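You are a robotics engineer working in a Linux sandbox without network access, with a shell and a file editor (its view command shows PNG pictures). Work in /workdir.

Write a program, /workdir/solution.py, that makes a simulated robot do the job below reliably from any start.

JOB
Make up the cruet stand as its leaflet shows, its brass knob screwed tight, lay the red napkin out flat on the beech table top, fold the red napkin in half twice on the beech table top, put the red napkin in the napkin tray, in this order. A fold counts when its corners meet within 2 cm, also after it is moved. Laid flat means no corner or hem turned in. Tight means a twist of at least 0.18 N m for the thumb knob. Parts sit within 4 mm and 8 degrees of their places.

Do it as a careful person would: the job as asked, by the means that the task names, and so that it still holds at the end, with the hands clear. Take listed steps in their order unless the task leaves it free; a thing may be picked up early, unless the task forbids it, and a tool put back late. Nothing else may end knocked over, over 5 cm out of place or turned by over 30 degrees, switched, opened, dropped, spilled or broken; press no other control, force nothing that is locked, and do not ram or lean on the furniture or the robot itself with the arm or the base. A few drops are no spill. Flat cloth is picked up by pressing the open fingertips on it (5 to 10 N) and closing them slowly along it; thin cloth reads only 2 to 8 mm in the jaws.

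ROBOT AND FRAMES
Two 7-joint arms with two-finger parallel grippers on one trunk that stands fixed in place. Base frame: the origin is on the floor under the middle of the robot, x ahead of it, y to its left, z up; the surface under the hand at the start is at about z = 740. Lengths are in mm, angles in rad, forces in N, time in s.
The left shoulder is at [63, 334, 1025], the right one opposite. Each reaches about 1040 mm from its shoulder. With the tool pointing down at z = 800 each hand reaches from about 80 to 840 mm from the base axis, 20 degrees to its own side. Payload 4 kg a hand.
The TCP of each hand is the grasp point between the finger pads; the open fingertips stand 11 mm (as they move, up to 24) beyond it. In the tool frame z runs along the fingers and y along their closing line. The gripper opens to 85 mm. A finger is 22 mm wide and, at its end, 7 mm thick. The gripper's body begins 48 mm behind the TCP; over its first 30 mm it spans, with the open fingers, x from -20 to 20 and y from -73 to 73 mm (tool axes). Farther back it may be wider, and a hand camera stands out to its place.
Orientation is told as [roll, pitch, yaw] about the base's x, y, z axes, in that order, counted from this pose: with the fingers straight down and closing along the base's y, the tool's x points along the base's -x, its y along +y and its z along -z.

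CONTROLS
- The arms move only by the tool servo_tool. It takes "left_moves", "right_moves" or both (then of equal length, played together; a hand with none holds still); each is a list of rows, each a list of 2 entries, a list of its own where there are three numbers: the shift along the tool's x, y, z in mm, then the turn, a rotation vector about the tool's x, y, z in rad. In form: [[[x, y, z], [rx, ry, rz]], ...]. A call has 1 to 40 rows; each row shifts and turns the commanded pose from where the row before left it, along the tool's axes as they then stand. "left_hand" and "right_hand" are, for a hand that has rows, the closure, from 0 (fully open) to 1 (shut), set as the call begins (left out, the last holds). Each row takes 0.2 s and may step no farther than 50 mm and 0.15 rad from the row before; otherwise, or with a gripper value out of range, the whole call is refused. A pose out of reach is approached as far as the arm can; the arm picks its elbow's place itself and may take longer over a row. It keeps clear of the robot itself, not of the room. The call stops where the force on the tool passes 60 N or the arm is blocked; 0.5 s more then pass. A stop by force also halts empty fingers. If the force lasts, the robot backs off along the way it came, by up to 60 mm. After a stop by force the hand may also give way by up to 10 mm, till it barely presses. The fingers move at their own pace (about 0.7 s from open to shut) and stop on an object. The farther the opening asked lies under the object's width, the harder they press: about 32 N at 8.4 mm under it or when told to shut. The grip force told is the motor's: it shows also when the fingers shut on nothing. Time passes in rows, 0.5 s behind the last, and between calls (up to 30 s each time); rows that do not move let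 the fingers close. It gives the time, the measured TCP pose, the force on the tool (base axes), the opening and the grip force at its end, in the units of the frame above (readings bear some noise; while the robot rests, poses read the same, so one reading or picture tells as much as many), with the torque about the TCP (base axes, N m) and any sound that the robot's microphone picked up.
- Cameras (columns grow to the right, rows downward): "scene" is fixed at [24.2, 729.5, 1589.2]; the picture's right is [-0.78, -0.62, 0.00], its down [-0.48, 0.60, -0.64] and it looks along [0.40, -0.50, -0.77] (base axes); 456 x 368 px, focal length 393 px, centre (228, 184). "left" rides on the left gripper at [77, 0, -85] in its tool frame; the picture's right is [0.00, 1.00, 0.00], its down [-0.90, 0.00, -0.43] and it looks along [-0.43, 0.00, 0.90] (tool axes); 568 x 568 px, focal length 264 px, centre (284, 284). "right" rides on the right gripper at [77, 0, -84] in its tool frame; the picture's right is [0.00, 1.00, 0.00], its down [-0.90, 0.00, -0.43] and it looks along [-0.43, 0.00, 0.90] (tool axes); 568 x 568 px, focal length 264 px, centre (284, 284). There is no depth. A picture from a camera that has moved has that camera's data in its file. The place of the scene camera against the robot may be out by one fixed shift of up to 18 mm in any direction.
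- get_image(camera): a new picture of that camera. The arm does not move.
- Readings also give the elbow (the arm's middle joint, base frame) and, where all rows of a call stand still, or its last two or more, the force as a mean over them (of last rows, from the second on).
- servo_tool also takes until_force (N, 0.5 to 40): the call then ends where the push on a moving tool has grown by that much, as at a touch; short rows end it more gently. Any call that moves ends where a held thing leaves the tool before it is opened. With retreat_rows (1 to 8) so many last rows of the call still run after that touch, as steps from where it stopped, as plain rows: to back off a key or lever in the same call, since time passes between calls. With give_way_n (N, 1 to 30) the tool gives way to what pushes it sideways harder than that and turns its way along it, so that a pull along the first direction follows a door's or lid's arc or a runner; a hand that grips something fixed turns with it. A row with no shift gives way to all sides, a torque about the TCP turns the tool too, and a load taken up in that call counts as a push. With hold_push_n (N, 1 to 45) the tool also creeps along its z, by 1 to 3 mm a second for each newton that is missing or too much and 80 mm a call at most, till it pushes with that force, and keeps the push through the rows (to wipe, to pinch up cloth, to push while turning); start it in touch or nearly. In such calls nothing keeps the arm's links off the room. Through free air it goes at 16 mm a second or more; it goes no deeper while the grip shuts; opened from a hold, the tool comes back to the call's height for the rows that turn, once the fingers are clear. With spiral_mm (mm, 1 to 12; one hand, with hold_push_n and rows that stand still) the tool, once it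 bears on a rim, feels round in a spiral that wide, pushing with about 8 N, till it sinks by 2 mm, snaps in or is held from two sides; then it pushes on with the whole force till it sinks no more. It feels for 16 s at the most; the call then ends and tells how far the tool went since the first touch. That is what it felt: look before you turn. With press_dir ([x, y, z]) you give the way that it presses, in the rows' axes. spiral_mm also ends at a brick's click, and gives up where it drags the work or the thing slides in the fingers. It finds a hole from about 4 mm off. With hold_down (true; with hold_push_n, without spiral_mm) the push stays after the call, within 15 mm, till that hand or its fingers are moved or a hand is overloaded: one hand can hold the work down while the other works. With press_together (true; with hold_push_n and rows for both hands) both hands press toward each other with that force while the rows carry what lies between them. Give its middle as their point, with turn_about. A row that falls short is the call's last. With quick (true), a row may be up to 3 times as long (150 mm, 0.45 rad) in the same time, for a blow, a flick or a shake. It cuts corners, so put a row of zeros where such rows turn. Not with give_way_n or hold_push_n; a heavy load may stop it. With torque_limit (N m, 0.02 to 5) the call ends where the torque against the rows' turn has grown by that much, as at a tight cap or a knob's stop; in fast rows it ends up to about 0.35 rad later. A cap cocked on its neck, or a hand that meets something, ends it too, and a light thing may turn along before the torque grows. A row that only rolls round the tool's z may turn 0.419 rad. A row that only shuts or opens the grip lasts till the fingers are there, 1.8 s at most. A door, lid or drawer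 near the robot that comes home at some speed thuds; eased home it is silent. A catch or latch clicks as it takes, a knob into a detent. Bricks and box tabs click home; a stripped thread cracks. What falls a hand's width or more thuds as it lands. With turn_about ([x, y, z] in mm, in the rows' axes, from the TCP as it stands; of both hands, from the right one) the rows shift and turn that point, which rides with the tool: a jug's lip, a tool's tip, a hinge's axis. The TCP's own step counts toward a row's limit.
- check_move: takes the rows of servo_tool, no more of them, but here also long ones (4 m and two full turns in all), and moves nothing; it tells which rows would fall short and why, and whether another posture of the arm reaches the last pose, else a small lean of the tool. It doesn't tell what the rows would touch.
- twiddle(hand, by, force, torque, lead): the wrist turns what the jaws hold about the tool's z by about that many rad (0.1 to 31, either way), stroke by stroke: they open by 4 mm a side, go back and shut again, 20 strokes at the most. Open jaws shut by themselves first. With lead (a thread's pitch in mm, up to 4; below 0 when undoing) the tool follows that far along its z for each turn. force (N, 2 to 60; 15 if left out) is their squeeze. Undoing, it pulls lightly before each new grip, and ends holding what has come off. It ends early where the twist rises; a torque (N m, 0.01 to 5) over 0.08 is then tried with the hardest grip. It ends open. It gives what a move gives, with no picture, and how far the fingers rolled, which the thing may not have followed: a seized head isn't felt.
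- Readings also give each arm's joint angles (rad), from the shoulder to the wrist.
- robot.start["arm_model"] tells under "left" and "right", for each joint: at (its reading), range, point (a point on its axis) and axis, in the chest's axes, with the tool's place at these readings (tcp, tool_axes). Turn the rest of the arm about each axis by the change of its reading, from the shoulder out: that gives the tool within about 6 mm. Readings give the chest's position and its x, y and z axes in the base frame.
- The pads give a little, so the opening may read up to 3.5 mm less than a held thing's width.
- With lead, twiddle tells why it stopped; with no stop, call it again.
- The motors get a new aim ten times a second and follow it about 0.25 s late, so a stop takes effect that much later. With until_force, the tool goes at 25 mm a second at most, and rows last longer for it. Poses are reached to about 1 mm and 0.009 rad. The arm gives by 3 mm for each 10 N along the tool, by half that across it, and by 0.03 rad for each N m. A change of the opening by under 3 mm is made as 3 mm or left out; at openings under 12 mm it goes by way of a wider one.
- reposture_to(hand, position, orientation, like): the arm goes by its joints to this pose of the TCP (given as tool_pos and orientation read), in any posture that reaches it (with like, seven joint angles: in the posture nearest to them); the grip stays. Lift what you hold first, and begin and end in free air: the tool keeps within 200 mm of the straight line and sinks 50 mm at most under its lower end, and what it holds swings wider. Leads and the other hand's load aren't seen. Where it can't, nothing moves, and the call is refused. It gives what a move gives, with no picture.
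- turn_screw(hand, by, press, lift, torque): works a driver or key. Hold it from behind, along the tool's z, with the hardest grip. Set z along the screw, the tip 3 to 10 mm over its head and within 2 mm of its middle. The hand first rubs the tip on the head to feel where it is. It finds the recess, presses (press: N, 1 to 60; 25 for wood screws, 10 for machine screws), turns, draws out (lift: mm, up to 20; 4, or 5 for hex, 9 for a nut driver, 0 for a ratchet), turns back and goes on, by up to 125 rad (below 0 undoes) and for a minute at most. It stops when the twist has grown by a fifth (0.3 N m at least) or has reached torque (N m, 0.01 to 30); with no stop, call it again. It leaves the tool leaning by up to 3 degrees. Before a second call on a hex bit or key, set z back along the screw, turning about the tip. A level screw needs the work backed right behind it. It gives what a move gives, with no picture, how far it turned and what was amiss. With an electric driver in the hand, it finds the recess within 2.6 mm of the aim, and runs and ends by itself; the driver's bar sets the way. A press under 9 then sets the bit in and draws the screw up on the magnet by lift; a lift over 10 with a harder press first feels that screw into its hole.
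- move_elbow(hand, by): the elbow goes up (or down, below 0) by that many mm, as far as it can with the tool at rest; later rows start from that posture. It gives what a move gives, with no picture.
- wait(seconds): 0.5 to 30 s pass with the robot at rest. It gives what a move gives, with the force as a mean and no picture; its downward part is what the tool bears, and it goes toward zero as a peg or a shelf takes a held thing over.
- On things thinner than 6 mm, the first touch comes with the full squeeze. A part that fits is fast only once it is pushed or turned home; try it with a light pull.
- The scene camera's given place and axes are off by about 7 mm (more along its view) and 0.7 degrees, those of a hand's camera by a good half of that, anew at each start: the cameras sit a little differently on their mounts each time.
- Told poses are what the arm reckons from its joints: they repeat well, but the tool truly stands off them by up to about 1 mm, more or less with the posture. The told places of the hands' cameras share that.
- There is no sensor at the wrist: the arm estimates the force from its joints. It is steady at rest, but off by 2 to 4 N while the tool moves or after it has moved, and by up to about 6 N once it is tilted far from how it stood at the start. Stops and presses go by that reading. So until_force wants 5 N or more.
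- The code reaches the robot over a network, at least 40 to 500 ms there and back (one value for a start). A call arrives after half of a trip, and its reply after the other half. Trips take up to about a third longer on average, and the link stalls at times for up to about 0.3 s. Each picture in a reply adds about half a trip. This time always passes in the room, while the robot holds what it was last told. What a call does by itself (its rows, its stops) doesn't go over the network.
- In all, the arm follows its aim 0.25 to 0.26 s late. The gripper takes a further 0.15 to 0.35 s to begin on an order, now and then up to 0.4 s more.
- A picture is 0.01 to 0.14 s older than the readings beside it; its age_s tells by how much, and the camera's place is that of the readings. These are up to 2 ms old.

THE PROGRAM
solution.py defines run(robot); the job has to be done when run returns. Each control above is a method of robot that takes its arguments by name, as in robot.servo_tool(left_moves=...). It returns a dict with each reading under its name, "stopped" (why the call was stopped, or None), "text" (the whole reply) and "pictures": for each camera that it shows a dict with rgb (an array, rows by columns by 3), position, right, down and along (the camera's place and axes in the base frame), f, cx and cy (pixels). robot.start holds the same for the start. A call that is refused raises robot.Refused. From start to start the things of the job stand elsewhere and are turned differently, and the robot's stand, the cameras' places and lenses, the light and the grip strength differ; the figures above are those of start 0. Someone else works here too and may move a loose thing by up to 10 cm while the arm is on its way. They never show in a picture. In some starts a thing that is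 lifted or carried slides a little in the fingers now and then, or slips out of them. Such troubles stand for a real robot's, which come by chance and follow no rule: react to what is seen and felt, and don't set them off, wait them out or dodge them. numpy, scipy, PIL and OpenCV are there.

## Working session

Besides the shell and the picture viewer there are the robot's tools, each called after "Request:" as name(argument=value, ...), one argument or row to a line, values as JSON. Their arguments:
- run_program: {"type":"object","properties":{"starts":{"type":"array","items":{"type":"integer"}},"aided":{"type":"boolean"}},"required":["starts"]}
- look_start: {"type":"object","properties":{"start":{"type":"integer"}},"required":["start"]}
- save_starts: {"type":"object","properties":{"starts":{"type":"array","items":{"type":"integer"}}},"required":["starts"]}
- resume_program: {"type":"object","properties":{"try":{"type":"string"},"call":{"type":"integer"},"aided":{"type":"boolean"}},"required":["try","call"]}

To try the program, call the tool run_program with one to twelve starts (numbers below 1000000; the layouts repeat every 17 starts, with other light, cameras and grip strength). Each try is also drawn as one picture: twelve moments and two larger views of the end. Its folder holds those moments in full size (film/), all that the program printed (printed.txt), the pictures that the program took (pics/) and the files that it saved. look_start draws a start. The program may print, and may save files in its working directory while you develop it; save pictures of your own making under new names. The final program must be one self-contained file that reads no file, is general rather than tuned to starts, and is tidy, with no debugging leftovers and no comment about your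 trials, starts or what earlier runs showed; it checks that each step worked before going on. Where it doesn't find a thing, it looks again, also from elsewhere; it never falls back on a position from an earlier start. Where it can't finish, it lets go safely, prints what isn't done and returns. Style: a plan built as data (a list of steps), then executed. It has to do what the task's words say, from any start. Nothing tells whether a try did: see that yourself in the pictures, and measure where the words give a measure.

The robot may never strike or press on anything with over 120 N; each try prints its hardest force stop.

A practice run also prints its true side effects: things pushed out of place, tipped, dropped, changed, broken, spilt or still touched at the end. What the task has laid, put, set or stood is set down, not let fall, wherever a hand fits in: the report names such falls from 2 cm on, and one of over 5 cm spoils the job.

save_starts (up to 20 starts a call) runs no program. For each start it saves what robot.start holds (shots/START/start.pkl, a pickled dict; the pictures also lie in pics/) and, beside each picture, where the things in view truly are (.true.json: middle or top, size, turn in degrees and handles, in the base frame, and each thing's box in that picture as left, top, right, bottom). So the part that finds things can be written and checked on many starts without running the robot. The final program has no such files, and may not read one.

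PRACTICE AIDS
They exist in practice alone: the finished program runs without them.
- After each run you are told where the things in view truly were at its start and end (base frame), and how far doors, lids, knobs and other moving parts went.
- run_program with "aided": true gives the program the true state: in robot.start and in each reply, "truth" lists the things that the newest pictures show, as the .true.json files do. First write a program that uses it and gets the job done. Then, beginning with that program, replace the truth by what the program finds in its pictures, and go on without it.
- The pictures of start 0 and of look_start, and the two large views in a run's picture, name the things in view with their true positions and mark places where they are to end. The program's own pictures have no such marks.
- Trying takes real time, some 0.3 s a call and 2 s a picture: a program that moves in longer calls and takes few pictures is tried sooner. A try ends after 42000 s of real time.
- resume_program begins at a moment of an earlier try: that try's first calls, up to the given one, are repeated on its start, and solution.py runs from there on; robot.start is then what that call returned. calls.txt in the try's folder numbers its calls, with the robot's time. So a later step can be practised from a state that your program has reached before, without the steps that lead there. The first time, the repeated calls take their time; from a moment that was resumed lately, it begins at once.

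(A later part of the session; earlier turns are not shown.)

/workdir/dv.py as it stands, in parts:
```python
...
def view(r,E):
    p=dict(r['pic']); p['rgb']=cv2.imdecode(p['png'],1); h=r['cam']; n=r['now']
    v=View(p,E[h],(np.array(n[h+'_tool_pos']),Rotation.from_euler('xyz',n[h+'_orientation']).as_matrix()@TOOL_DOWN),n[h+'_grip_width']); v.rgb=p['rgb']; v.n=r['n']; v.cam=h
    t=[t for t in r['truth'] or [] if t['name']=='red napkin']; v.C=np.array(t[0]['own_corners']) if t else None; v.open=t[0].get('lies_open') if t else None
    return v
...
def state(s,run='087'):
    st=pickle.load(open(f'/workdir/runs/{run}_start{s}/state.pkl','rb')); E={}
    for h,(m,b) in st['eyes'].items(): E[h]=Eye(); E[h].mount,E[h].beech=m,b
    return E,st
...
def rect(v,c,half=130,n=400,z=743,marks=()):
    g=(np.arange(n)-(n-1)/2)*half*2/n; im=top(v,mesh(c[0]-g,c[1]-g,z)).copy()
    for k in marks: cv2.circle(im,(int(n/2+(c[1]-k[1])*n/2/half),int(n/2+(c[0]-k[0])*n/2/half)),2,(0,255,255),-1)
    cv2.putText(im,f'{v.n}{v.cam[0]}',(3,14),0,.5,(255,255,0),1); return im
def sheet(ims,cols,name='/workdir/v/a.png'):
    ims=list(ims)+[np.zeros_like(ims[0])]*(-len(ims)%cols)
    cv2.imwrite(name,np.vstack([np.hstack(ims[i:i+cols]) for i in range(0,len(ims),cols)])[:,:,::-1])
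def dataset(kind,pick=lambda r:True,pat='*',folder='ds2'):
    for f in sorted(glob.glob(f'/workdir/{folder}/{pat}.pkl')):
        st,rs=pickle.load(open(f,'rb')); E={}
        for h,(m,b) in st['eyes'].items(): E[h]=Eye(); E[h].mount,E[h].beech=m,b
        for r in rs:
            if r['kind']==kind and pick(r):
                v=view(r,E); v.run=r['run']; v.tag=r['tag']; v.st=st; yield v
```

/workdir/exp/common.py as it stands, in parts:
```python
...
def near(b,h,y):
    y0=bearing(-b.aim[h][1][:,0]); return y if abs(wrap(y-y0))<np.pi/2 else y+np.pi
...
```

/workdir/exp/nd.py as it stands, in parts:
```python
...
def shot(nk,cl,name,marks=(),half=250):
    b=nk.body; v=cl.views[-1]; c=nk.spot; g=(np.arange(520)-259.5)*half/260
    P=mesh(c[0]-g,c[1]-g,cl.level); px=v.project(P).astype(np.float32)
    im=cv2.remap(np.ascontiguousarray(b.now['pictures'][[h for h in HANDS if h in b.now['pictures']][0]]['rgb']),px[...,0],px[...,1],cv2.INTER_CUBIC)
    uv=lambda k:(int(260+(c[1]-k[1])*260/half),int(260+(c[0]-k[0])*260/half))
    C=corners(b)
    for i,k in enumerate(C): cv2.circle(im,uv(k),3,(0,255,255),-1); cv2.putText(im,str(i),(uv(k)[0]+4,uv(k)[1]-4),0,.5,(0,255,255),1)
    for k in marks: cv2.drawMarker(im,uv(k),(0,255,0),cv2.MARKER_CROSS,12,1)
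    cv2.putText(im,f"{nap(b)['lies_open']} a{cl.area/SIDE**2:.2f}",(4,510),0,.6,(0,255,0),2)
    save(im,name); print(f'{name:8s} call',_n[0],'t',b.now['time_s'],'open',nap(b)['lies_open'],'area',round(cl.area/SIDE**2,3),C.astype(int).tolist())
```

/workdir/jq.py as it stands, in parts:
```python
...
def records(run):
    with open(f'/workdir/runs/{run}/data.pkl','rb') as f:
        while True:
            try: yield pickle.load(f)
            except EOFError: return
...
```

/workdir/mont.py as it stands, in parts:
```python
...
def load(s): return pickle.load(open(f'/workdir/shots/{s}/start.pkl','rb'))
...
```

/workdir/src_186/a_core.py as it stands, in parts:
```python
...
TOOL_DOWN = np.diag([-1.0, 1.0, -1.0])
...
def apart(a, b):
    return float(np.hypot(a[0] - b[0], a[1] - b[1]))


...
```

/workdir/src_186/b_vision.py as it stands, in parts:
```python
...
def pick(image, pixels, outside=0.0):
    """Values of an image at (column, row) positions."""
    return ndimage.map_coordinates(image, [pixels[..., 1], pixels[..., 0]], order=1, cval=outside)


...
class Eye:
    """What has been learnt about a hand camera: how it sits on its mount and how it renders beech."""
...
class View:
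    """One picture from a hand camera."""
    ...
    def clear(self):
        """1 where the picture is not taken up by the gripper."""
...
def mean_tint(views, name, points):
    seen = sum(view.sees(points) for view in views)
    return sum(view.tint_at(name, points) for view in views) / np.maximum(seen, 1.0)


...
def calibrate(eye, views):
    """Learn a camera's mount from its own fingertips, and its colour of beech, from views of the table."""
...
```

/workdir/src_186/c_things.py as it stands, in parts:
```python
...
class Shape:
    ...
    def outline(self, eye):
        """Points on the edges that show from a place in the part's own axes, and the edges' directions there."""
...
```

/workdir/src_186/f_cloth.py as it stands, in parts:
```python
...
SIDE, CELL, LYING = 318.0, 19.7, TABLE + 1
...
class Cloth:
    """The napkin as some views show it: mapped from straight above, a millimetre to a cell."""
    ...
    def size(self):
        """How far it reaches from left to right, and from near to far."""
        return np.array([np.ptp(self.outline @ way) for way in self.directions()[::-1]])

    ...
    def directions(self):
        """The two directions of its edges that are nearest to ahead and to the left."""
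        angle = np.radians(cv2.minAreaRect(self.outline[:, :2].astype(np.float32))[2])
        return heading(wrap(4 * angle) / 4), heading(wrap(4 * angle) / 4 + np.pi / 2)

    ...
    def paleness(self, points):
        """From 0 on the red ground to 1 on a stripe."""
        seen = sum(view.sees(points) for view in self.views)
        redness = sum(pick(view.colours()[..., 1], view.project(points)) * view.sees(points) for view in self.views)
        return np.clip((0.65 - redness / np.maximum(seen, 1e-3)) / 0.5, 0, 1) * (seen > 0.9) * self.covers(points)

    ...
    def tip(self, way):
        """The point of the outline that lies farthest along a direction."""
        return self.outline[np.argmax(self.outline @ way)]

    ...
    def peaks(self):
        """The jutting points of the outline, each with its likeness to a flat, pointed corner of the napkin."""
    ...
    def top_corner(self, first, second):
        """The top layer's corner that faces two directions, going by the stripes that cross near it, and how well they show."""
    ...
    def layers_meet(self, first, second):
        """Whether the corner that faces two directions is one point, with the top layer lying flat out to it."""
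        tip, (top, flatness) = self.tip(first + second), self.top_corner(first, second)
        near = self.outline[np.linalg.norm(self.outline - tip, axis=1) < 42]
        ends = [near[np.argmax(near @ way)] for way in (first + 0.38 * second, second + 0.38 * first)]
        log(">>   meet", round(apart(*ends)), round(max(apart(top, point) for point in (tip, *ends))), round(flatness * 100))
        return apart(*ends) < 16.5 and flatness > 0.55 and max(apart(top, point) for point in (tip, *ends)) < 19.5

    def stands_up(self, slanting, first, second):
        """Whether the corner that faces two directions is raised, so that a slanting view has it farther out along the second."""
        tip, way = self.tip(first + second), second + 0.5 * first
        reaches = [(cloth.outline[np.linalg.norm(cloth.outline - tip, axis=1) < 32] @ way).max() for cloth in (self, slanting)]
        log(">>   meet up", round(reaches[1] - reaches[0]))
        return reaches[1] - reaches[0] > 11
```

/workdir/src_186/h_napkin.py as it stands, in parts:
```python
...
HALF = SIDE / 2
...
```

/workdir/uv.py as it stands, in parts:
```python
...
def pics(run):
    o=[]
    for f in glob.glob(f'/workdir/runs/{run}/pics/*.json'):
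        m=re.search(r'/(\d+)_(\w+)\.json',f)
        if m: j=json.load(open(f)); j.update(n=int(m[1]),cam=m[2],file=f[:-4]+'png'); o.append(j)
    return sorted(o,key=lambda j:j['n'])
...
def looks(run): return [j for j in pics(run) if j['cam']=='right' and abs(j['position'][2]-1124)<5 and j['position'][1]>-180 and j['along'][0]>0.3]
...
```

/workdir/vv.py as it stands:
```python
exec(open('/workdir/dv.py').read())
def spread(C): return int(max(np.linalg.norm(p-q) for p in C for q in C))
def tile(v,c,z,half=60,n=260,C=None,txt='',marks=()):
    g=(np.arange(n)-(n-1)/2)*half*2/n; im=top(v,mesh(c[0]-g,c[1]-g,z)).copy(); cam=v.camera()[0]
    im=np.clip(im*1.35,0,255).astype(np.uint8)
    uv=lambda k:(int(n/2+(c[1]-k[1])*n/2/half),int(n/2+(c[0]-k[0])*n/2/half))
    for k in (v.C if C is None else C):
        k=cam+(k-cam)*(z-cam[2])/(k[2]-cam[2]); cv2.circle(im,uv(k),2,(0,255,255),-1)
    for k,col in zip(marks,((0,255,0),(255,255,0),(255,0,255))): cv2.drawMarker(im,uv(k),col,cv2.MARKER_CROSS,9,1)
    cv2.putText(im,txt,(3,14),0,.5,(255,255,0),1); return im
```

View /workdir/v/a.png

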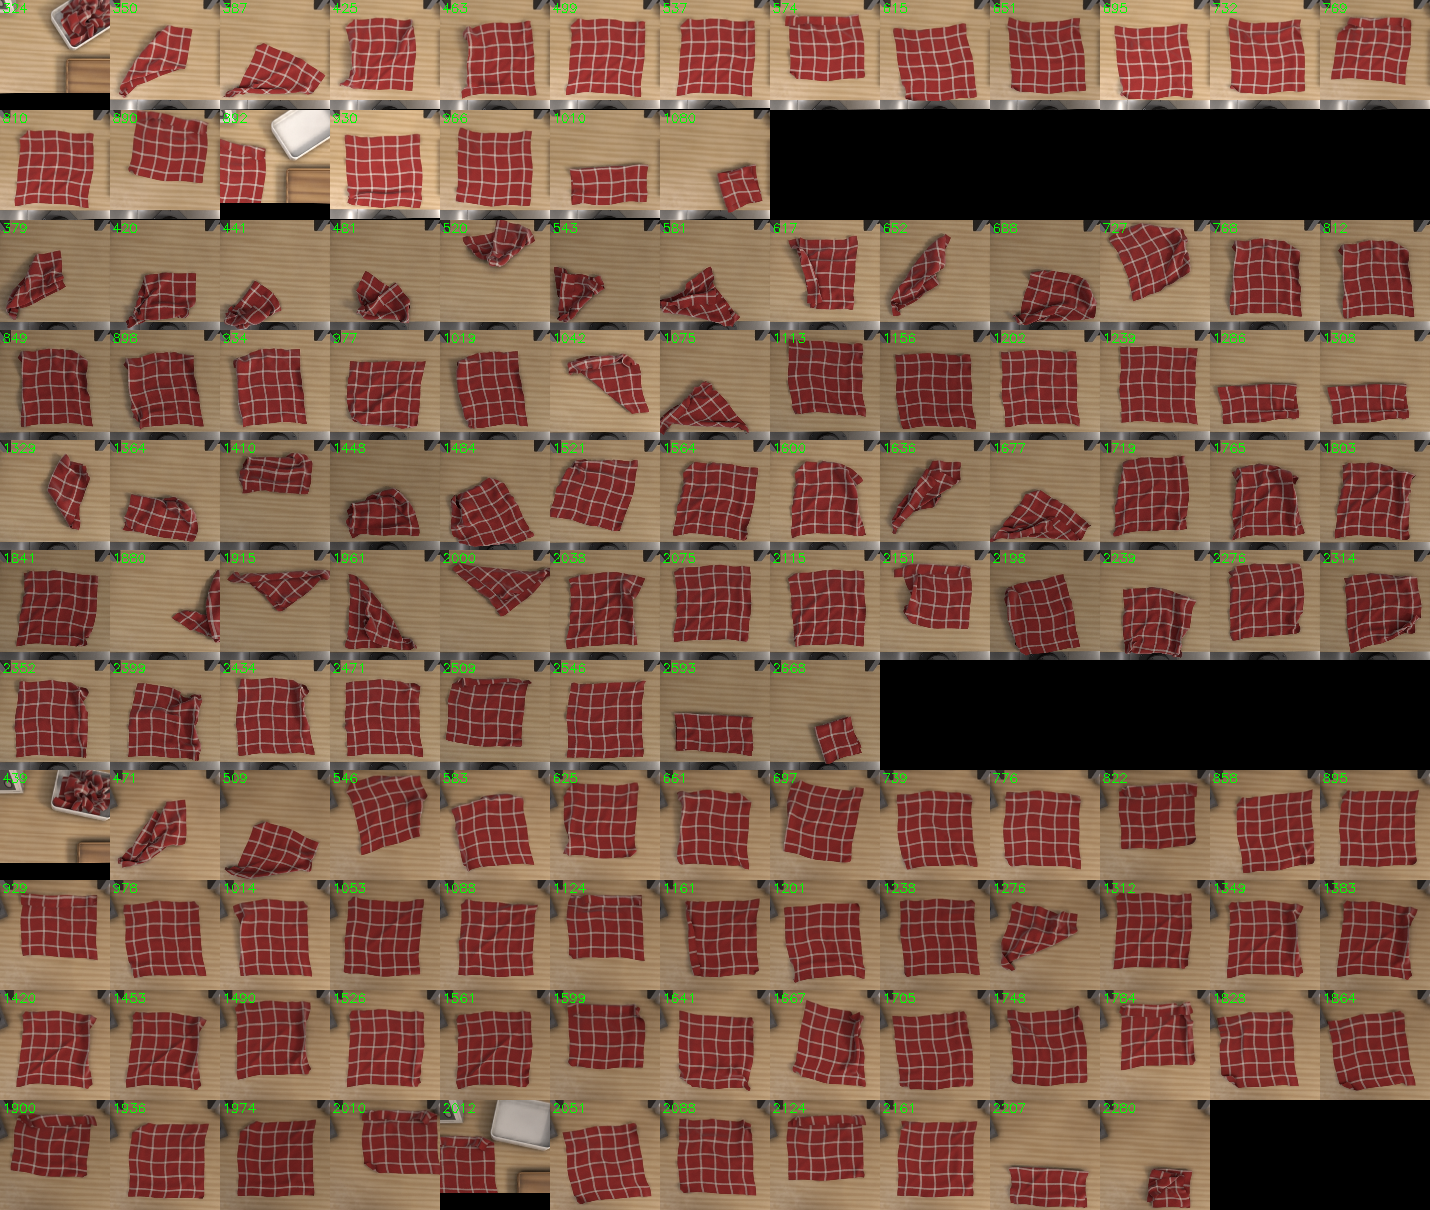

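```bash
cd /workdir && sed -n '/^class Eye/,/^def mean_tint/p' src/b_vision.py | head -75; grep -n "def calibrate" -A22 src/b_vision.py
```

```text
class Eye:
    """What has been learnt about a hand camera: how it sits on its mount and how it renders beech."""

    def __init__(self):
        self.mount = np.zeros(6)
        self.beech = None


class View:
    """One picture from a hand camera."""

    def __init__(self, picture, eye, tool, opening):
        self.eye, self.tool, self.opening = eye, tool, opening
        self.focal, self.middle = picture["f"], np.array([picture["cx"], picture["cy"]]) - 0.5
        axes = np.array([picture["right"], picture["down"], picture["along"]], float).T
        self.told = np.array(picture["position"], float), Rotation.from_matrix(axes).as_matrix()
        rgb = np.asarray(picture["rgb"], np.float32)
        self.light = np.log(rgb.mean(2) + 10)
        logs = np.log(cv2.GaussianBlur(rgb, (0, 0), 0.6) + 6)
        self.logs = np.dstack([logs.mean(2), logs[..., 0] - logs[..., 1], logs[..., 1] - logs[..., 2]])
        self.channels = np.array([self.light, 1.5 * self.logs[..., 1], self.logs[..., 2]])
        self.cache = {}

    def camera(self, mount=None):
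        mount = self.eye.mount if mount is None else mount
        return self.told[0] + self.told[1] @ mount[:3], self.told[1] @ turn(mount[3:])

    def project(self, points, mount=None):
        position, axes = self.camera(mount)
        local = (points - position) @ axes
        return local[..., :2] / np.maximum(local[..., 2:], 1.0) * self.focal + self.middle

    def from_tool(self, points):
        return self.tool[0] + np.asarray(points, float) @ self.tool[1].T

    def unmasked(self):
        """This view with no margin left out round the gripper, for a colour that the gripper does not have."""
        self.cache = {"clear": np.ones(self.light.shape, np.float32)}
        return self

    def clear(self):
        """1 where the picture is not taken up by the gripper."""
        if "clear" not in self.cache:
            mask = self.cache["clear"] = np.ones(self.light.shape, np.float32)
            for low, high in hand_boxes(self.opening)[:-2]:
                corners = np.array(list(itertools.product(*zip(low - 1.5, high + 1.5))))
                corners[:, 0] = np.minimum(corners[:, 0], 30)
                pixels = np.clip(self.project(self.from_tool(corners)), -2000, 2000)
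                cv2.fillConvexPoly(mask, cv2.convexHull(pixels.astype(np.int32)), 0)
            mask[int(0.8 * len(mask)):] = 0
        return self.cache["clear"]

    def colours(self):
        """Log brightness, red/green and green/blue, counted from the beech top's."""
        if "colours" not in self.cache:
            colours = self.cache["colours"] = self.logs - self.eye.beech
            beech = (np.abs(colours) < [0.9, 0.04, 0.06]).all(2) & (self.clear() > 0)
            if beech.sum() > 5000:
                colours[..., 0] -= np.median(colours[beech, 0])
        return self.cache["colours"]

    def tint(self, name):
        """From -1 where a pixel surely lacks this tint to 1 where it has it; 0 behind the gripper."""
        if name not in self.cache:
            low, high = np.array(TINTS[name]).T
            margin = np.minimum(self.colours() - low, high - self.colours()) / TINT_SOFTNESS
            self.cache[name] = (np.clip(margin.min(2), -1, 1) * self.clear()).astype(np.float32)
        return self.cache[name]

    def tint_at(self, name, points):
        return pick(self.tint(name), self.project(points))

    def sees(self, points):
        return pick(self.clear(), self.project(points))

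207:def calibrate(eye, views):
208-    """Learn a camera's mount from its own fingertips, and its colour of beech, from views of the table."""
209-    contour = finger_contour(views)
210-    image = cv2.GaussianBlur(contour(np.zeros(6))[0], (0, 0), 1.2)
211-
212-    def contrast(mount):
213-        _, pixels, ahead = contour(mount)
214-        across = 2 * right_of(pixels, ahead)
215-        return np.clip(pick(image, pixels + across) - pick(image, pixels - across), -0.4, 0.4).sum()
216-
217-    sideways, forward = np.arange(-9, 9.1, 1.5), np.arange(-18, 18.1, 3.0)
218-    rough = max((np.r_[shift, 0, 0, 0] for shift in itertools.product(sideways, sideways, forward)), key=contrast)
219-    eye.mount, fitting = fit_edges(lambda mount: [contour(mount)], rough, MOUNT_SPREAD, (5, 3, 2))
220-    if fitting < 48:
221-        raise Failed("the camera does not show the fingertips clearly")
222-    samples = np.vstack([view.logs[20:300:4, 80:-80:4].reshape(-1, 3) for view in views])
223-    woody = samples[(samples[:, 1] > 0.04) & (samples[:, 1] < 0.3) & (samples[:, 2] > 0.06) & (samples[:, 2] < 0.5)]
224-    eye.beech = np.median(woody, 0)
225-    eye.beech = np.median(woody[(np.abs(woody - eye.beech) < [0.5, 0.05, 0.08]).all(1)], 0)
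```

```bash
cd /workdir && cat > uw.py <<'EOF'
exec(open('/workdir/dv.py').read()); exec(open('/workdir/uv.py').read().split('if __name')[0])
def log(*a): LOG.append(a)
def DEV(*a): pass
LOG=[]
def uviews(run):
    P=[j for j in pics(run) if j['cam']=='right']; eye=Eye()
    M=np.array([[0,1,0],[-0.9015,0,-0.4327],[-0.4327,0,0.9015]]).T
    s=[j for j in P if j['n']>50][:4]; C=np.array([s[0]['right'],s[0]['down'],s[0]['along']]).T; M=TOOL_DOWN.T@C; off=TOOL_DOWN.T@(np.array(s[0]['position'])-[420,-350,1060])
    def mk(j,w=85):
        ax=Rotation.from_matrix(np.array([j['right'],j['down'],j['along']]).T@M.T).as_matrix(); p=dict(j); p['rgb']=np.ascontiguousarray(cv2.imread(j['file'])[:,:,::-1])
        v=View(p,eye,(np.array(j['position'])-ax@off,ax),w); v.rgb=p['rgb']; v.n=j['n']; v.cam='right'; return v
    calibrate(eye,[mk(j) for j in s]); return P,mk
EOF
cat > /tmp/u.py <<'EOF'
exec(open('/workdir/uw.py').read())
ims=[]
for run,a,b in (('229',5,20),('232',8,38),('237',5,17)):
    P,mk=uviews('186_start'+run); o=[]
    for j in looks('186_start'+run)[a:b]:
        v=mk(j); cl=Cloth([v],v.tool[0],480)
        if cl.area<0.88*SIDE**2: o.append(f'{cl.area/SIDE**2:.2f}'); continue
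        ah,le=cl.directions(); pk=cl.peaks(); s=f'{v.n}:{cl.area/SIDE**2:.2f}'
        for nm,w in (('NL',le-ah),('NR',-le-ah),('FL',le+ah),('FR',ah-le)):
            t=cl.tip(w); lk=max([p.likeness for p in pk if apart(p.point,t)<25],default=0)
            if lk<0.55:
                s+=f' {nm}{lk*100:.0f}'; im=rect(v,t-25*w,55,116); cv2.putText(im,f'{nm}{lk*100:.0f}',(55,112),0,.5,(0,255,0),1); ims.append(im)
        o.append(s)
    print(run,' | '.join(o))
sheet(ims[:48],12)
EOF
timeout 200 python3 /tmp/u.py
```

```text
229 0.78 | 0.82 | 499:0.94 FL28 | 537:0.95 FL31 | 0.80 | 615:0.91 NL35 | 651:0.90 | 695:0.89 NL33 | 732:0.89 NL48 | 0.77 | 810:0.93 FL31 | 0.80 | 0.73 | 930:0.91 NL26 | 966:0.93
232 0.84 | 0.85 | 739:0.93 FR35 | 776:0.94 NL30 FR33 | 0.79 | 858:0.94 NR40 FL22 | 895:0.96 NR44 FL25 | 0.79 | 978:0.93 NL46 FR44 | 0.87 | 1053:0.96 FL31 | 1088:0.92 FL29 FR46 | 0.78 | 0.87 | 1201:0.92 NL32 | 1238:0.95 FR44 | 0.50 | 1312:0.94 NR52 FL37 | 0.88 | 0.87 | 0.87 | 0.86 | 0.88 | 1526:0.94 NR33 FL45 | 1561:0.92 NR30 FL44 | 0.79 | 1641:0.89 NL1 | 0.81 | 1705:0.94 NL45 FR51 | 1748:0.93 NL38
237 446:0.93 | 491:0.89 NL16 | 530:0.95 | 575:0.93 | 0.74 | 656:0.94 FL50 | 693:0.94 FL47 | 0.84 | 768:0.94 | 812:0.94 NL29 | 854:0.94 NL33 | 891:0.96
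```

View /workdir/v/a.png

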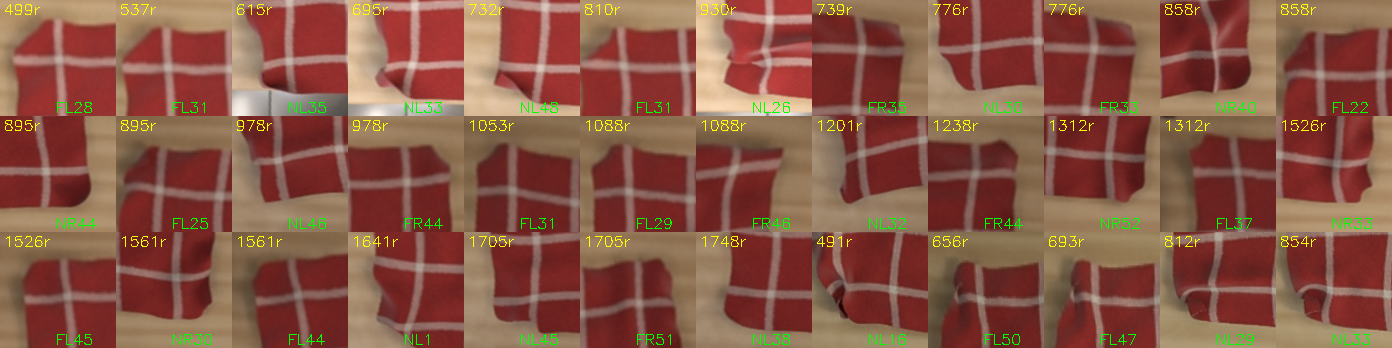

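```bash
cd /workdir && cat > /tmp/u.py <<'EOF'
exec(open('/workdir/uw.py').read())
ims=[]
for run in (226,227,228,229,230,231,232,233,234,235,236):
    P,mk=uviews(f'186_start{run}'); V=[mk(j) for j in P[-16:]]; low=[i for i,v in enumerate(V) if 812<v.tool[0][2]<824 and v.tool[1][2,2]<-0.88][-4:]
    o=[]
    for i,lev in ((low[0],745),(low[2],750)):
        w=V[i-1]; cl=Cloth([w],w.tool[0],480,lev); ah,le=cl.directions(); c=cl.tip(-le-ah); A,B=(Cloth([V[k]],c,110,lev,600) for k in (i,i+1))
        LOG.clear(); A.layers_meet(-ah,-le); A.stands_up(B,-ah,-le); o+=[cl.size().round(),round(cl.area/HALF**2,2),[l[1:] for l in LOG]]
        if run in (227,230,232): ims+=[rect(w,cl.middle,115,220,lev),rect(V[i],c+[25,25,0],55,220,lev,[A.top_corner(-ah,-le)[0]]),rect(V[i+1],c+[25,25,0],55,220,lev)]
    print(run,*o)
sheet(ims,6)
EOF
timeout 200 python3 /tmp/u.py; ls ds2 | wc -l; ls *.py | tr '\n' ' '; cat v5.py
```

```text
226 [157. 166.] 0.91 [(4, 7, 99), (6,)] [162. 169.] 0.92 [(0, 8, 97), (3,)]
227 [159. 161.] 0.91 [(1, 6, 99), (-2,)] [160. 166.] 0.97 [(1, 6, 99), (2,)]
228 [158. 159.] 0.9 [(6, 9, 97), (-2,)] [159. 158.] 0.94 [(1, 8, 99), (9,)]
229 [163. 170.] 0.95 [(1, 8, 99), (0,)] [168. 178.] 1.01 [(1, 14, 98), (3,)]
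230 [159. 165.] 0.94 [(0, 4, 98), (-2,)] [168. 165.] 0.97 [(0, 11, 99), (-2,)]
231 [164. 160.] 0.95 [(4, 9, 99), (8,)] [157. 163.] 0.9 [(13, 14, 100), (6,)]
232 [178. 159.] 1.0 [(1, 4, 97), (-2,)] [186. 164.] 1.06 [(12, 7, 98), (1,)]
233 [168. 164.] 1.0 [(1, 4, 99), (0,)] [165. 165.] 0.97 [(1, 4, 99), (-1,)]
234 [160. 156.] 0.9 [(8, 7, 99), (4,)] [165. 160.] 0.94 [(13, 7, 99), (-1,)]
235 [161. 172.] 0.95 [(2, 6, 99), (0,)] [160. 167.] 0.86 [(1, 7, 97), (5,)]
236 [162. 168.] 0.96 [(0, 8, 100), (9,)] [160. 167.] 0.97 [(11, 9, 100), (2,)]
33
cz.py ds.py ds2.py dv.py e1.py e2.py e3.py ears.py f1.py f2.py f3.py f4.py f5.py f6.py fin.py final_186.py fl.py fs.py g1.py g2.py g3.py g4.py g5.py ho.py jq.py k10.py k78.py k9.py lib0.py lib1.py lp.py m.py mont.py pk.py pv.py pw.py solution.py sq.py sub.py t1.py t2.py t3.py t4.py t5.py t6.py t7.py t8.py t9.py tl.py truth.py uv.py uw.py v2.py v3.py v4.py v5.py v6.py vv.py w1.py exec(open('/workdir/vv.py').read())
import sys
L=[]
def log(*a): L.append(a[1:])
R=[]
for kind,over,z in (('c_packet','packet',745),('c_tray_top','stowed',750),('c_strip','strip',743)):
    V=list(dataset(kind)); O=list(dataset(over))
    for a in V[::2]:
        o=max((o for o in O if o.run==a.run and o.n<a.n),key=lambda o:o.n); big=Cloth([o],a.C.mean(0),330,z); ah,le=big.directions(); s=SIDES[a.cam]
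        C=a.C if over!='strip' else a.C[np.argsort(-s*a.C[:,1])[:2]]
        try: ok=Cloth([a],big.tip(s*le-ah),110,z,600).layers_meet(-ah,s*le)
        except Failed: continue
        R.append((over=='strip',spread(C),spread(C*[1,1,0]),a.run[-3:]+over[:3],*L[-1],'' if ok else 'REJ'))
R.sort(key=lambda r:r[:3])
for k in (0,1): print(' | '.join(' '.join(map(str,r[1:])) for r in R if r[0]==k),'\n')
```

View /workdir/v/a.png

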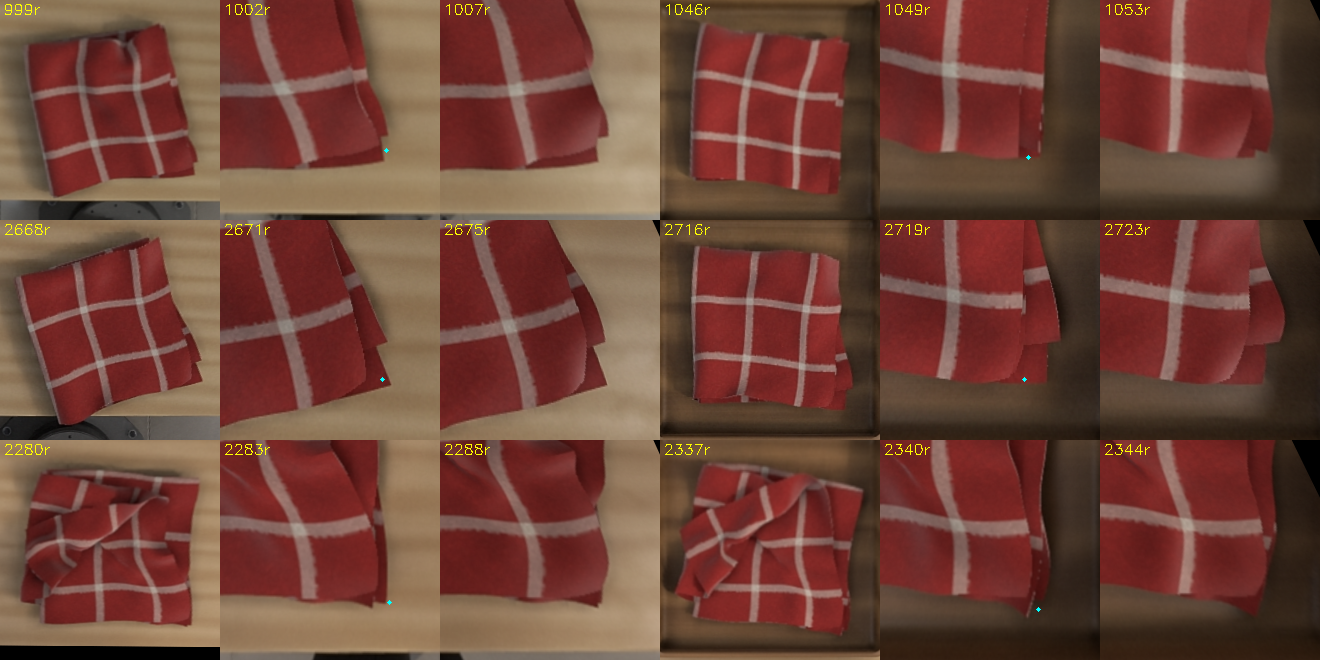

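```bash
cd /workdir && cat > ds3.py <<'EOF'
exec(open('/workdir/uw.py').read())
D=[]
def add(name,kind,o,a,C,z,b=None):
    try:
        big=Cloth([o],np.median(C,0)+[70,70,0],200,z); ah,le=big.directions(); A=Cloth([a],big.tip(-le-ah),110,z,600)
    except Failed: return
    top,flat=A.top_corner(-ah,-le); LOG.clear(); up=0
    if b is not None: A.stands_up(Cloth([b],big.tip(-le-ah),110,z,600),-ah,-le); up=LOG[-1][1]
    d=dict(name=name,kind=kind,C=C,ah=ah,le=le,top=top,flat=flat,up=up,outline=A.outline,mask=A.mask,origin=A.origin,red=mean_tint([a],'red',A.plane)>0,
      big=dict(outline=big.outline,mask=big.mask,origin=big.origin,middle=big.middle,pale=big.paleness(big.plane).astype('f')),im=rect(o,big.middle,110,130,z),near=rect(a,A.tip(-le-ah)+[20,20,0],45,180,z,C))
    D.append(d)
for kind,over,z in (('c_packet','packet',745),('c_tray_top','stowed',750)):
    V=list(dataset(kind)); O=list(dataset(over))
    for a in V[::2]:
        if a.cam=='right' and a.run[:3]<'181': add(a.run[:3]+'/'+a.run.split('start')[-1],over,max((o for o in O if o.run==a.run and o.n<a.n),key=lambda o:o.n),a,a.C,z)
for d in sorted(glob.glob('/workdir/runs/18[1-5]_*')):
    run=d.split('/')[-1]
    try: E,st=state(int(run.split('start')[1]),run[:3]); R={r['n']:r for r in records(run) if r['cam']=='right'}
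    except Exception: continue
    for k,n in re.findall(r'>> (packet|stowed) call (\d+)',open(d+'/log.txt').read()):
        n=int(n); nx=[m for m in sorted(R) if n<m<n+22 and R[m]['tag'].startswith('corner')]
        if nx and n in R: a=view(R[nx[0]],E); add(run[:3]+'/'+run[-3:],k,view(R[n],E),a,a.C,745 if k=='packet' else 750,view(R[nx[1]],E) if len(nx)>1 and run>'184' else None)
T={226:[[380,-397,750],[384,-391,747],[385,-391,746],[383,-389,760]],227:[[376,-444,746],[377,-434,747],[382,-444,754],[396,-444,754]],228:[[424,-333,759],[438,-333,745],[435,-328,762],[427,-331,759]],229:[[468,-391,750],[471,-400,746],[466,-403,751],[475,-399,751]],230:[[421,-451,746],[443,-458,747],[427,-435,747],[425,-432,747]],231:[[383,-443,748],[381,-431,761],[382,-436,746],[379,-434,746]],232:[[315,-402,748],[310,-394,754],[320,-394,753],[421,-226,746]],233:[[325,-384,748],[330,-386,746],[328,-379,746],[338,-378,745]],234:[[429,-317,747],[431,-310,746],[436,-307,749],[427,-306,747]],235:[[441,-447,752],[437,-446,751],[435,-446,750],[445,-441,755]],236:[[383,-337,750],[390,-339,749],[379,-331,751],[376,-330,749]]}
for run,C in T.items():
    P,mk=uviews(f'186_start{run}'); V=[mk(j) for j in P[-3:]]; add(f'186/{run}','stowed',V[0],V[1],np.array(C,float),750,V[2])
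pickle.dump(D,open('/workdir/ds3.pkl','wb')); print(len(D))
EOF
time timeout 400 python3 ds3.py
cat > v7.py <<'EOF'
exec(open('/workdir/uw.py').read())
D=pickle.load(open('/workdir/ds3.pkl','rb'))
def cl(d):
    c=Cloth.__new__(Cloth); c.__dict__.update(d); return c
for d in D: d['S']=spatial.distance.pdist(d['C']).max(); d['S2']=spatial.distance.pdist(d['C'][:,:2]).max()
D.sort(key=lambda d:d['S'])
def steps(d,k=5,cos=-0.8):
    A=cl(d); f,s=-d['ah'],-d['le']; tip=A.tip(f+s); line=ndimage.gaussian_filter1d(A.outline,1,axis=0,mode='wrap')
    b,a=np.roll(line,k,0)-line,np.roll(line,-k,0)-line; sh=(a*b).sum(1)/np.linalg.norm(a,axis=1)/np.linalg.norm(b,axis=1); sh[(a+b)@(f+s)>0]=-1
    i=(sh==ndimage.maximum_filter1d(sh,9,mode='wrap'))&(sh>cos)&(np.linalg.norm(line-tip,axis=1)<42)
    return list(A.outline[i])
def cells(d):
    B=cl(d['big']); tip=B.tip(-d['ah']-d['le']); g=np.arange(0,170.)
    p=pick(B.pale,(tip+g[:,None,None]*d['ah']+g[:,None]*d['le']-B.origin)[...,1::-1]); p=ndimage.uniform_filter(p,36)
    return max(p[i-12:i+13,j-12:j+13].min() for i in (69,128) for j in (69,128))
def meas(d):
    A=cl(d); f,s=-d['ah'],-d['le']; tip=A.tip(f+s); near=A.outline[np.linalg.norm(A.outline-tip,axis=1)<42]
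    ends=[near[np.argmax(near@w)] for w in (f+0.38*s,s+0.38*f)]; e=apart(*ends); t=max(apart(d['top'],p) for p in (tip,*ends))
    return e,t,spatial.distance.pdist(np.array([d['top'],tip,*ends,*steps(d)])).max()
if __name__=='__main__':
  o=[]
  for d in D:
    e,t,n=meas(d); ok=e<16.5 and t<19.5 and d['flat']>.55 and d['up']<=11
    if ok: o.append(f"{d['S']:.0f}/{d['S2']:.0f}{d['kind'][0]} {e:.0f} {t:.0f} {n:.0f} c{cells(d)*100:.0f}")
    else: o.append(f"{d['S']:.0f}REJ")
  print(' | '.join(o))
EOF
python3 v7.py
```

```text
98
7/7p 7 9 9 c1 | 7/6p 4 5 5 c2 | 7/7s 1 10 10 c14 | 8/8s 7 7 7 c2 | 8/7p 5 17 17 c1 | 9/8p 9 7 9 c1 | 9/9p 6 4 6 c7 | 9/9p 0 7 8 c0 | 9/7p 1 5 5 c6 | 10/9p 6 7 7 c0 | 10/9s 7 7 7 c0 | 10/7p 4 8 8 c0 | 10/10s 3 3 3 c0 | 11/10p 0 9 9 c1 | 11/8s 9 10 10 c1 | 11/11p 0 5 5 c1 | 11/11p 12 15 15 c1 | 12/10s 6 16 16 c3 | 12/12s 1 5 5 c0 | 12/11p 1 5 5 c14 | 12/8p 1 10 10 c5 | 12/12p 1 5 5 c0 | 12/12s 1 5 5 c0 | 12/12s 2 5 5 c9 | 12/12s 1 15 15 c18 | 12/11s 2 7 7 c2 | 12/8s 8 10 10 c2 | 12/12p 0 2 2 c23 | 12/12s 1 7 7 c0 | 12/12p 5 6 6 c7 | 13/13p 0 10 10 c1 | 13/13s 14 11 14 c0 | 13/12p 1 9 9 c2 | 13/12p 10 14 14 c0 | 13/6p 1 9 9 c4 | 13/13s 0 4 4 c3 | 13REJ | 13/12s 1 10 10 c5 | 14/14s 1 8 8 c0 | 14/13p 0 4 4 c14 | 14/13p 1 4 4 c0 | 14/11p 0 3 3 c0 | 14/14s 0 12 12 c2 | 14/14p 14 10 14 c18 | 14/9s 1 10 10 c0 | 14/13s 6 8 8 c1 | 14/14s 2 17 17 c3 | 15/11s 3 4 4 c0 | 15/14p 6 13 13 c8 | 15/14s 1 4 4 c0 | 15/14s 0 12 12 c2 | 16/15p 8 7 8 c1 | 16/15p 8 15 15 c6 | 16/16s 0 17 17 c1 | 16/16p 1 6 6 c1 | 17/12p 1 10 10 c0 | 17/17p 3 7 7 c6 | 17/17s 8 7 9 c0 | 17/17s 5 6 6 c0 | 18/17s 7 10 10 c2 | 18/12s 14 15 52 c0 | 18REJ | 18REJ | 18/18s 0 10 10 c1 | 18REJ | 18/18s 1 9 9 c0 | 18/18p 10 11 11 c2 | 18/17s 15 18 18 c7 | 19REJ | 19REJ | 19REJ | 19REJ | 20/14s 1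 8 8 c0 | 20REJ | 20REJ | 20REJ | 21/20p 13 12 13 c0 | 21REJ | 21REJ | 21REJ | 22REJ | 22REJ | 22REJ | 23/21s 1 5 5 c0 | 23REJ | 24REJ | 24/24s 13 12 13 c0 | 24/23p 1 15 24 c0 | 24/7s 9 9 9 c0 | 24REJ | 25REJ | 29REJ | 30REJ | 30/29p 1 3 35 c3 | 31REJ | 31REJ | 32/32s 0 10 27 c0 | 205/205s 12 7 12 c12
real	0m35.594s
user	0m33.307s
sys	0m1.594s
```

```bash
cd /workdir && cat > /tmp/u.py <<'EOF'
__name__='x'; exec(open('/workdir/v7.py').read())
def coh(d,s=2):
    B=cl(d['big']); gx,gy=np.gradient(ndimage.gaussian_filter(B.pale,s)); g=(gx+1j*gy)[ndimage.binary_erosion(B.mask,iterations=8)]
    w=np.abs(g)**2; return abs((w*np.exp(4j*np.angle(g))).sum())/w.sum()
for s in (1.5,2.5): print([(round(coh(d,s)*100),round(d['S'])) for d in sorted(D,key=lambda d:coh(d,s))][:14])
for k,c in ((4,-0.8),(5,-0.75),(5,-0.85),(7,-0.85)):
    o=[]
    for d in D:
        e,t,n=meas(d)
        if e<16.5 and t<19.5 and d['flat']>.55 and d['up']<=11:
            n=spatial.distance.pdist(np.array([d['top'],d['top'],*steps(d,k,c)])).max()
            if n>19.5: o.append((round(d['S']),round(n)))
    print(k,c,o)
ims=[]
for d in D:
    e,t,n=meas(d)
    if e<16.5 and t<19.5 and d['flat']>.55 and d['up']<=11 and (d['S']>20 or n>20): im=d['near'].copy(); cv2.putText(im,f"{d['name']} {d['S']:.0f}",(2,175),0,.5,(0,255,0),1); ims.append(im)
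ims+=[cv2.resize(d['im'],(180,180)) for d in sorted(D,key=coh)[:7]]
sheet(ims,8)
EOF
python3 /tmp/u.py
```

```text
[(48, 205), (51, 21), (53, 19), (55, 12), (57, 14), (58, 14), (61, 30), (62, 31), (63, 9), (63, 9), (64, 23), (66, 12), (66, 13), (70, 22)]
[(46, 205), (49, 21), (52, 12), (53, 14), (54, 19), (56, 14), (57, 30), (58, 31), (60, 9), (61, 9), (61, 23), (62, 12), (65, 13), (65, 13)]
4 -0.8 [(18, 52), (24, 24), (30, 35), (32, 26)]
5 -0.75 [(18, 52), (30, 27), (32, 27)]
5 -0.85 [(12, 33), (18, 52), (24, 24), (30, 35), (32, 27)]
7 -0.85 [(12, 33), (18, 53), (24, 24), (30, 35), (32, 27)]
```

View /workdir/v/a.png

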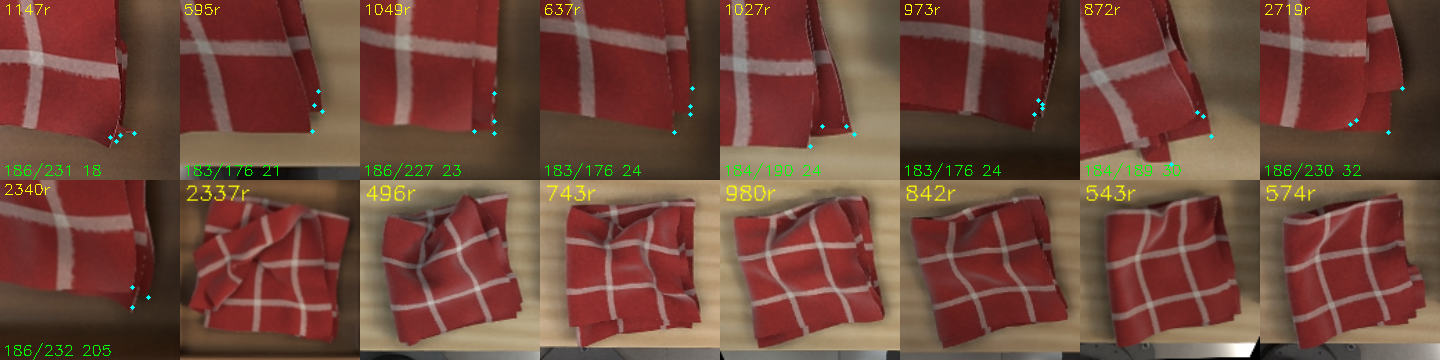

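```bash
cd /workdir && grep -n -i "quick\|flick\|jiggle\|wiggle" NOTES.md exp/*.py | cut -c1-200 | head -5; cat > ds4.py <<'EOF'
exec(open('/workdir/uw.py').read())
R={}
for run in range(226,238):
    name=f'186_start{run}'; P,mk=uviews(name); A=pics(name); o=[]
    for j in looks(name)[2:]:
        v=mk(j)
        try: cl=Cloth([v],v.tool[0],330)
        except Failed: continue
        d=dict(n=v.n,area=cl.area/SIDE**2); nx=[k for k in A if k['n']>v.n][:2]
        d['hold']=[np.array(k['position'])+85.4*np.array(k['down'])*[1,1,0] for k in nx] if [k['cam'] for k in nx]==['left','right'] else None
        if d['area']>0.7:
            ah,le=cl.directions(); pk=cl.peaks(); d['mid']=cl.middle
            for nm,w in (('NL',le-ah),('NR',-le-ah),('FL',le+ah),('FR',ah-le)):
                t=cl.tip(w); d[nm]=max([p.likeness for p in pk if apart(p.point,t)<25],default=0); d[nm+'im']=rect(v,t-25*w,50,84)
        o.append(d)
    R[run]=o
pickle.dump(R,open('/workdir/ds4.pkl','wb'))
EOF
time timeout 400 python3 ds4.py; cat > v8.py <<'EOF'
import pickle,numpy as np
R=pickle.load(open('/workdir/ds4.pkl','rb'))
for run,o in R.items():
    s=[]; st=0
    for i,d in enumerate(o):
        st=st+1 if i and abs(d['area']-o[i-1]['area'])<0.06 else 0
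        t=f"{d['area']*100:.0f}"
        if 'NL' in d:
            fl=[d[k]<.55 for k in ('NL','NR','FL','FR')]; t+=''.join(c for c,f in zip('lrLR',fl) if f)
            if d['hold']:
                m=np.mean(d['hold'],0)-d['mid']; t+=('n' if m[0]<-90 else 'f' if m[0]>90 else 's' if abs(m[1])>90 else 'd').join('()')+('!' if any(fl) and st and d['area']>.88 else '')
        s.append(t)
    print(run,*s)
EOF
python3 v8.py
```

```text
226 31 32 36 41 41 54 42 89(n) 94(n) 49 23
227 49 58 90(n) 95(n) 49 25 25 19 28 40 42 42 46 86(f) 92(n) 47 23
228 31 35 59 93 52 46 24 24 34 36 87R 64 92R(n) 76LR 71lLR(n) 93(n) 94(f) 95(n) 93(n) 76R 53 94L(n) 95(n) 78LR(n) 93l(f) 92 50 46 46 96 52 46 24 24 33 37 90 55 92r(f) 96(n) 91R(f)! 95(n) 90rR(s)! 72lLR 55 84lL(n) 91L(n) 91L(n)! 78 57 92 51 94 49 92L 54 73lLR 44 86lL(s) 92L(n)! 48 23
229 31 42 51 78lLR(n) 82lL(n) 94L(n) 95L(n)! 80lLR(n) 91l(f) 90(n) 89l(f)! 89l(n)! 77LR(n) 93L(n) 80LR 69 91l(f) 93(n) 47 24
230 34 45 25 32 31 27 39 63 32 56 70rLR 83lLR(n) 84lLR(n) 84lLR(n) 82lLR(n) 80lL(s) 79lr(s) 78lL(d) 44 39 91l 94(n) 94(f) 97 47 47 31 44 42 45 69 80LR(n) 90L(n) 79rLR(n) 34 51 87LR(n) 75rLR(n) 86R(n) 91r(f)! 34 34 47 43 82rR(f) 94L(n) 92lL(n)! 69 78lL(s) 70 88rLR 81rLR(s) 89rLR(n) 80rR(n) 90R(n) 93R(n)! 86LR(n) 96(n) 48 24
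231 7 39 62 89L(n) 95(n) 47 25 33 56 94R(n) 95R(n)! 79LR(n) 93lr(f) 96(n) 47 24
232 31 38 56 78rLR(s) 80lLR(s) 87lrL(s) 84lLR(s) 85lL(s) 93R(n) 94lR(n)! 79rLR(n) 94rL(n) 96rL(n)! 79L(n) 93lR(n) 87lLR(s) 96L(n) 92LR(n)! 78lLR(s) 87lrL(s) 92l(f)! 95R(n)! 50 94rL(n) 88rLR(n) 87rLR(n) 87rLR(n) 86rLR(f) 88rLR(n) 94rL(n) 92rL(n)! 79lLR(n) 89l(f) 81lR(n) 94lR(f) 93l(n)! 75rLR(s) 91lR(n) 93lrR(n)! 77rLR(n) 93L(n) 94L(n)! 77lR 70lrLR(n) 93l(f) 93lR(n)! 82LR(n) 95(n) 47 26
233 31 40 60 50 94(n) 47 24
234 4 46 39 14 14 47 13 6
235 56 58 90lR(n) 92l(f)! 96(n) 46 23 23 19 19 16 36 25 29 46 75rR(d) 58 82lLR(n) 92R(n) 93R(n)! 78rL(f) 79LR(n) 95(n) 49 24
236 32 43 51 94l(f) 95(n) 46 46 93l(f) 97(n) 49 49 45 24 32 28 71lrLR(s) 74r(f) 91lR(n) 93l(f)! 94l(f)! 94l(s)! 96r(n)! 73R(n) 96(n) 49 24
237 34 49 86lr(f) 93(n) 89l(f)! 95(n) 93(n) 74LR(n) 94L(n) 94L(n)! 84lLR(n) 94(n) 94l(f)! 94l(f)! 96(n) 44 44 38 35 21 30 87rLR(n) 88rL(f) 91rL(n)! 77lL(n) 91R(n) 94(n) 95(n) 83rLR(n) 94r(f) 76rLR(n) 94rL(n) 95r(n)! 77l 94lR(n) 93lR(n)! 74rLR(n) 91r(f) 92r(f)! 92rL(n)! 74lLR(n) 86lR(n) 79lrLR(n) 81lLR(n) 74lLR(n) 80lLR(n) 72lLR(n) 83lLR(n) 84lR(n) 82lR(d) 77lLR(f) 84lLR(s) 84rLR(n) 85lrLR(s) 83lLR(f) 81lLR(d) 40 88lrL(f) 92rL(n)! 75lLR(n) 91lR(f) 92lR(n)! 74rLR(n) 89lrL(f) 92rL(n)! 73lrLR 89lR(f) 90lR(n)! 81rR(f) 79rLR(n) 78lR(n) 93lR(n) 95lR(n)! 76rLR(n) 90rL(n) 91rL(n)! 74lLR(n) 91lR(n) 92lR(n)! 74lrLR(n) 90rL(n) 91rL(n)! 74lLR(n) 79lLR(n) 71rLR(n) 75rLR(n) 74rLR(n) 89rL(n) 84rLR(n) 84rLR(n) 86rLR(d) 34 41 67 33 41 67 69 69 77lrLR(f) 81rLR(n) 86lrL(s) 91l(s)! 74LR(n) 93lR(n) 92lR(n)! 78rL(n) 81rR(n)
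real	0m57.729s
user	0m56.881s
sys	0m1.014s
```

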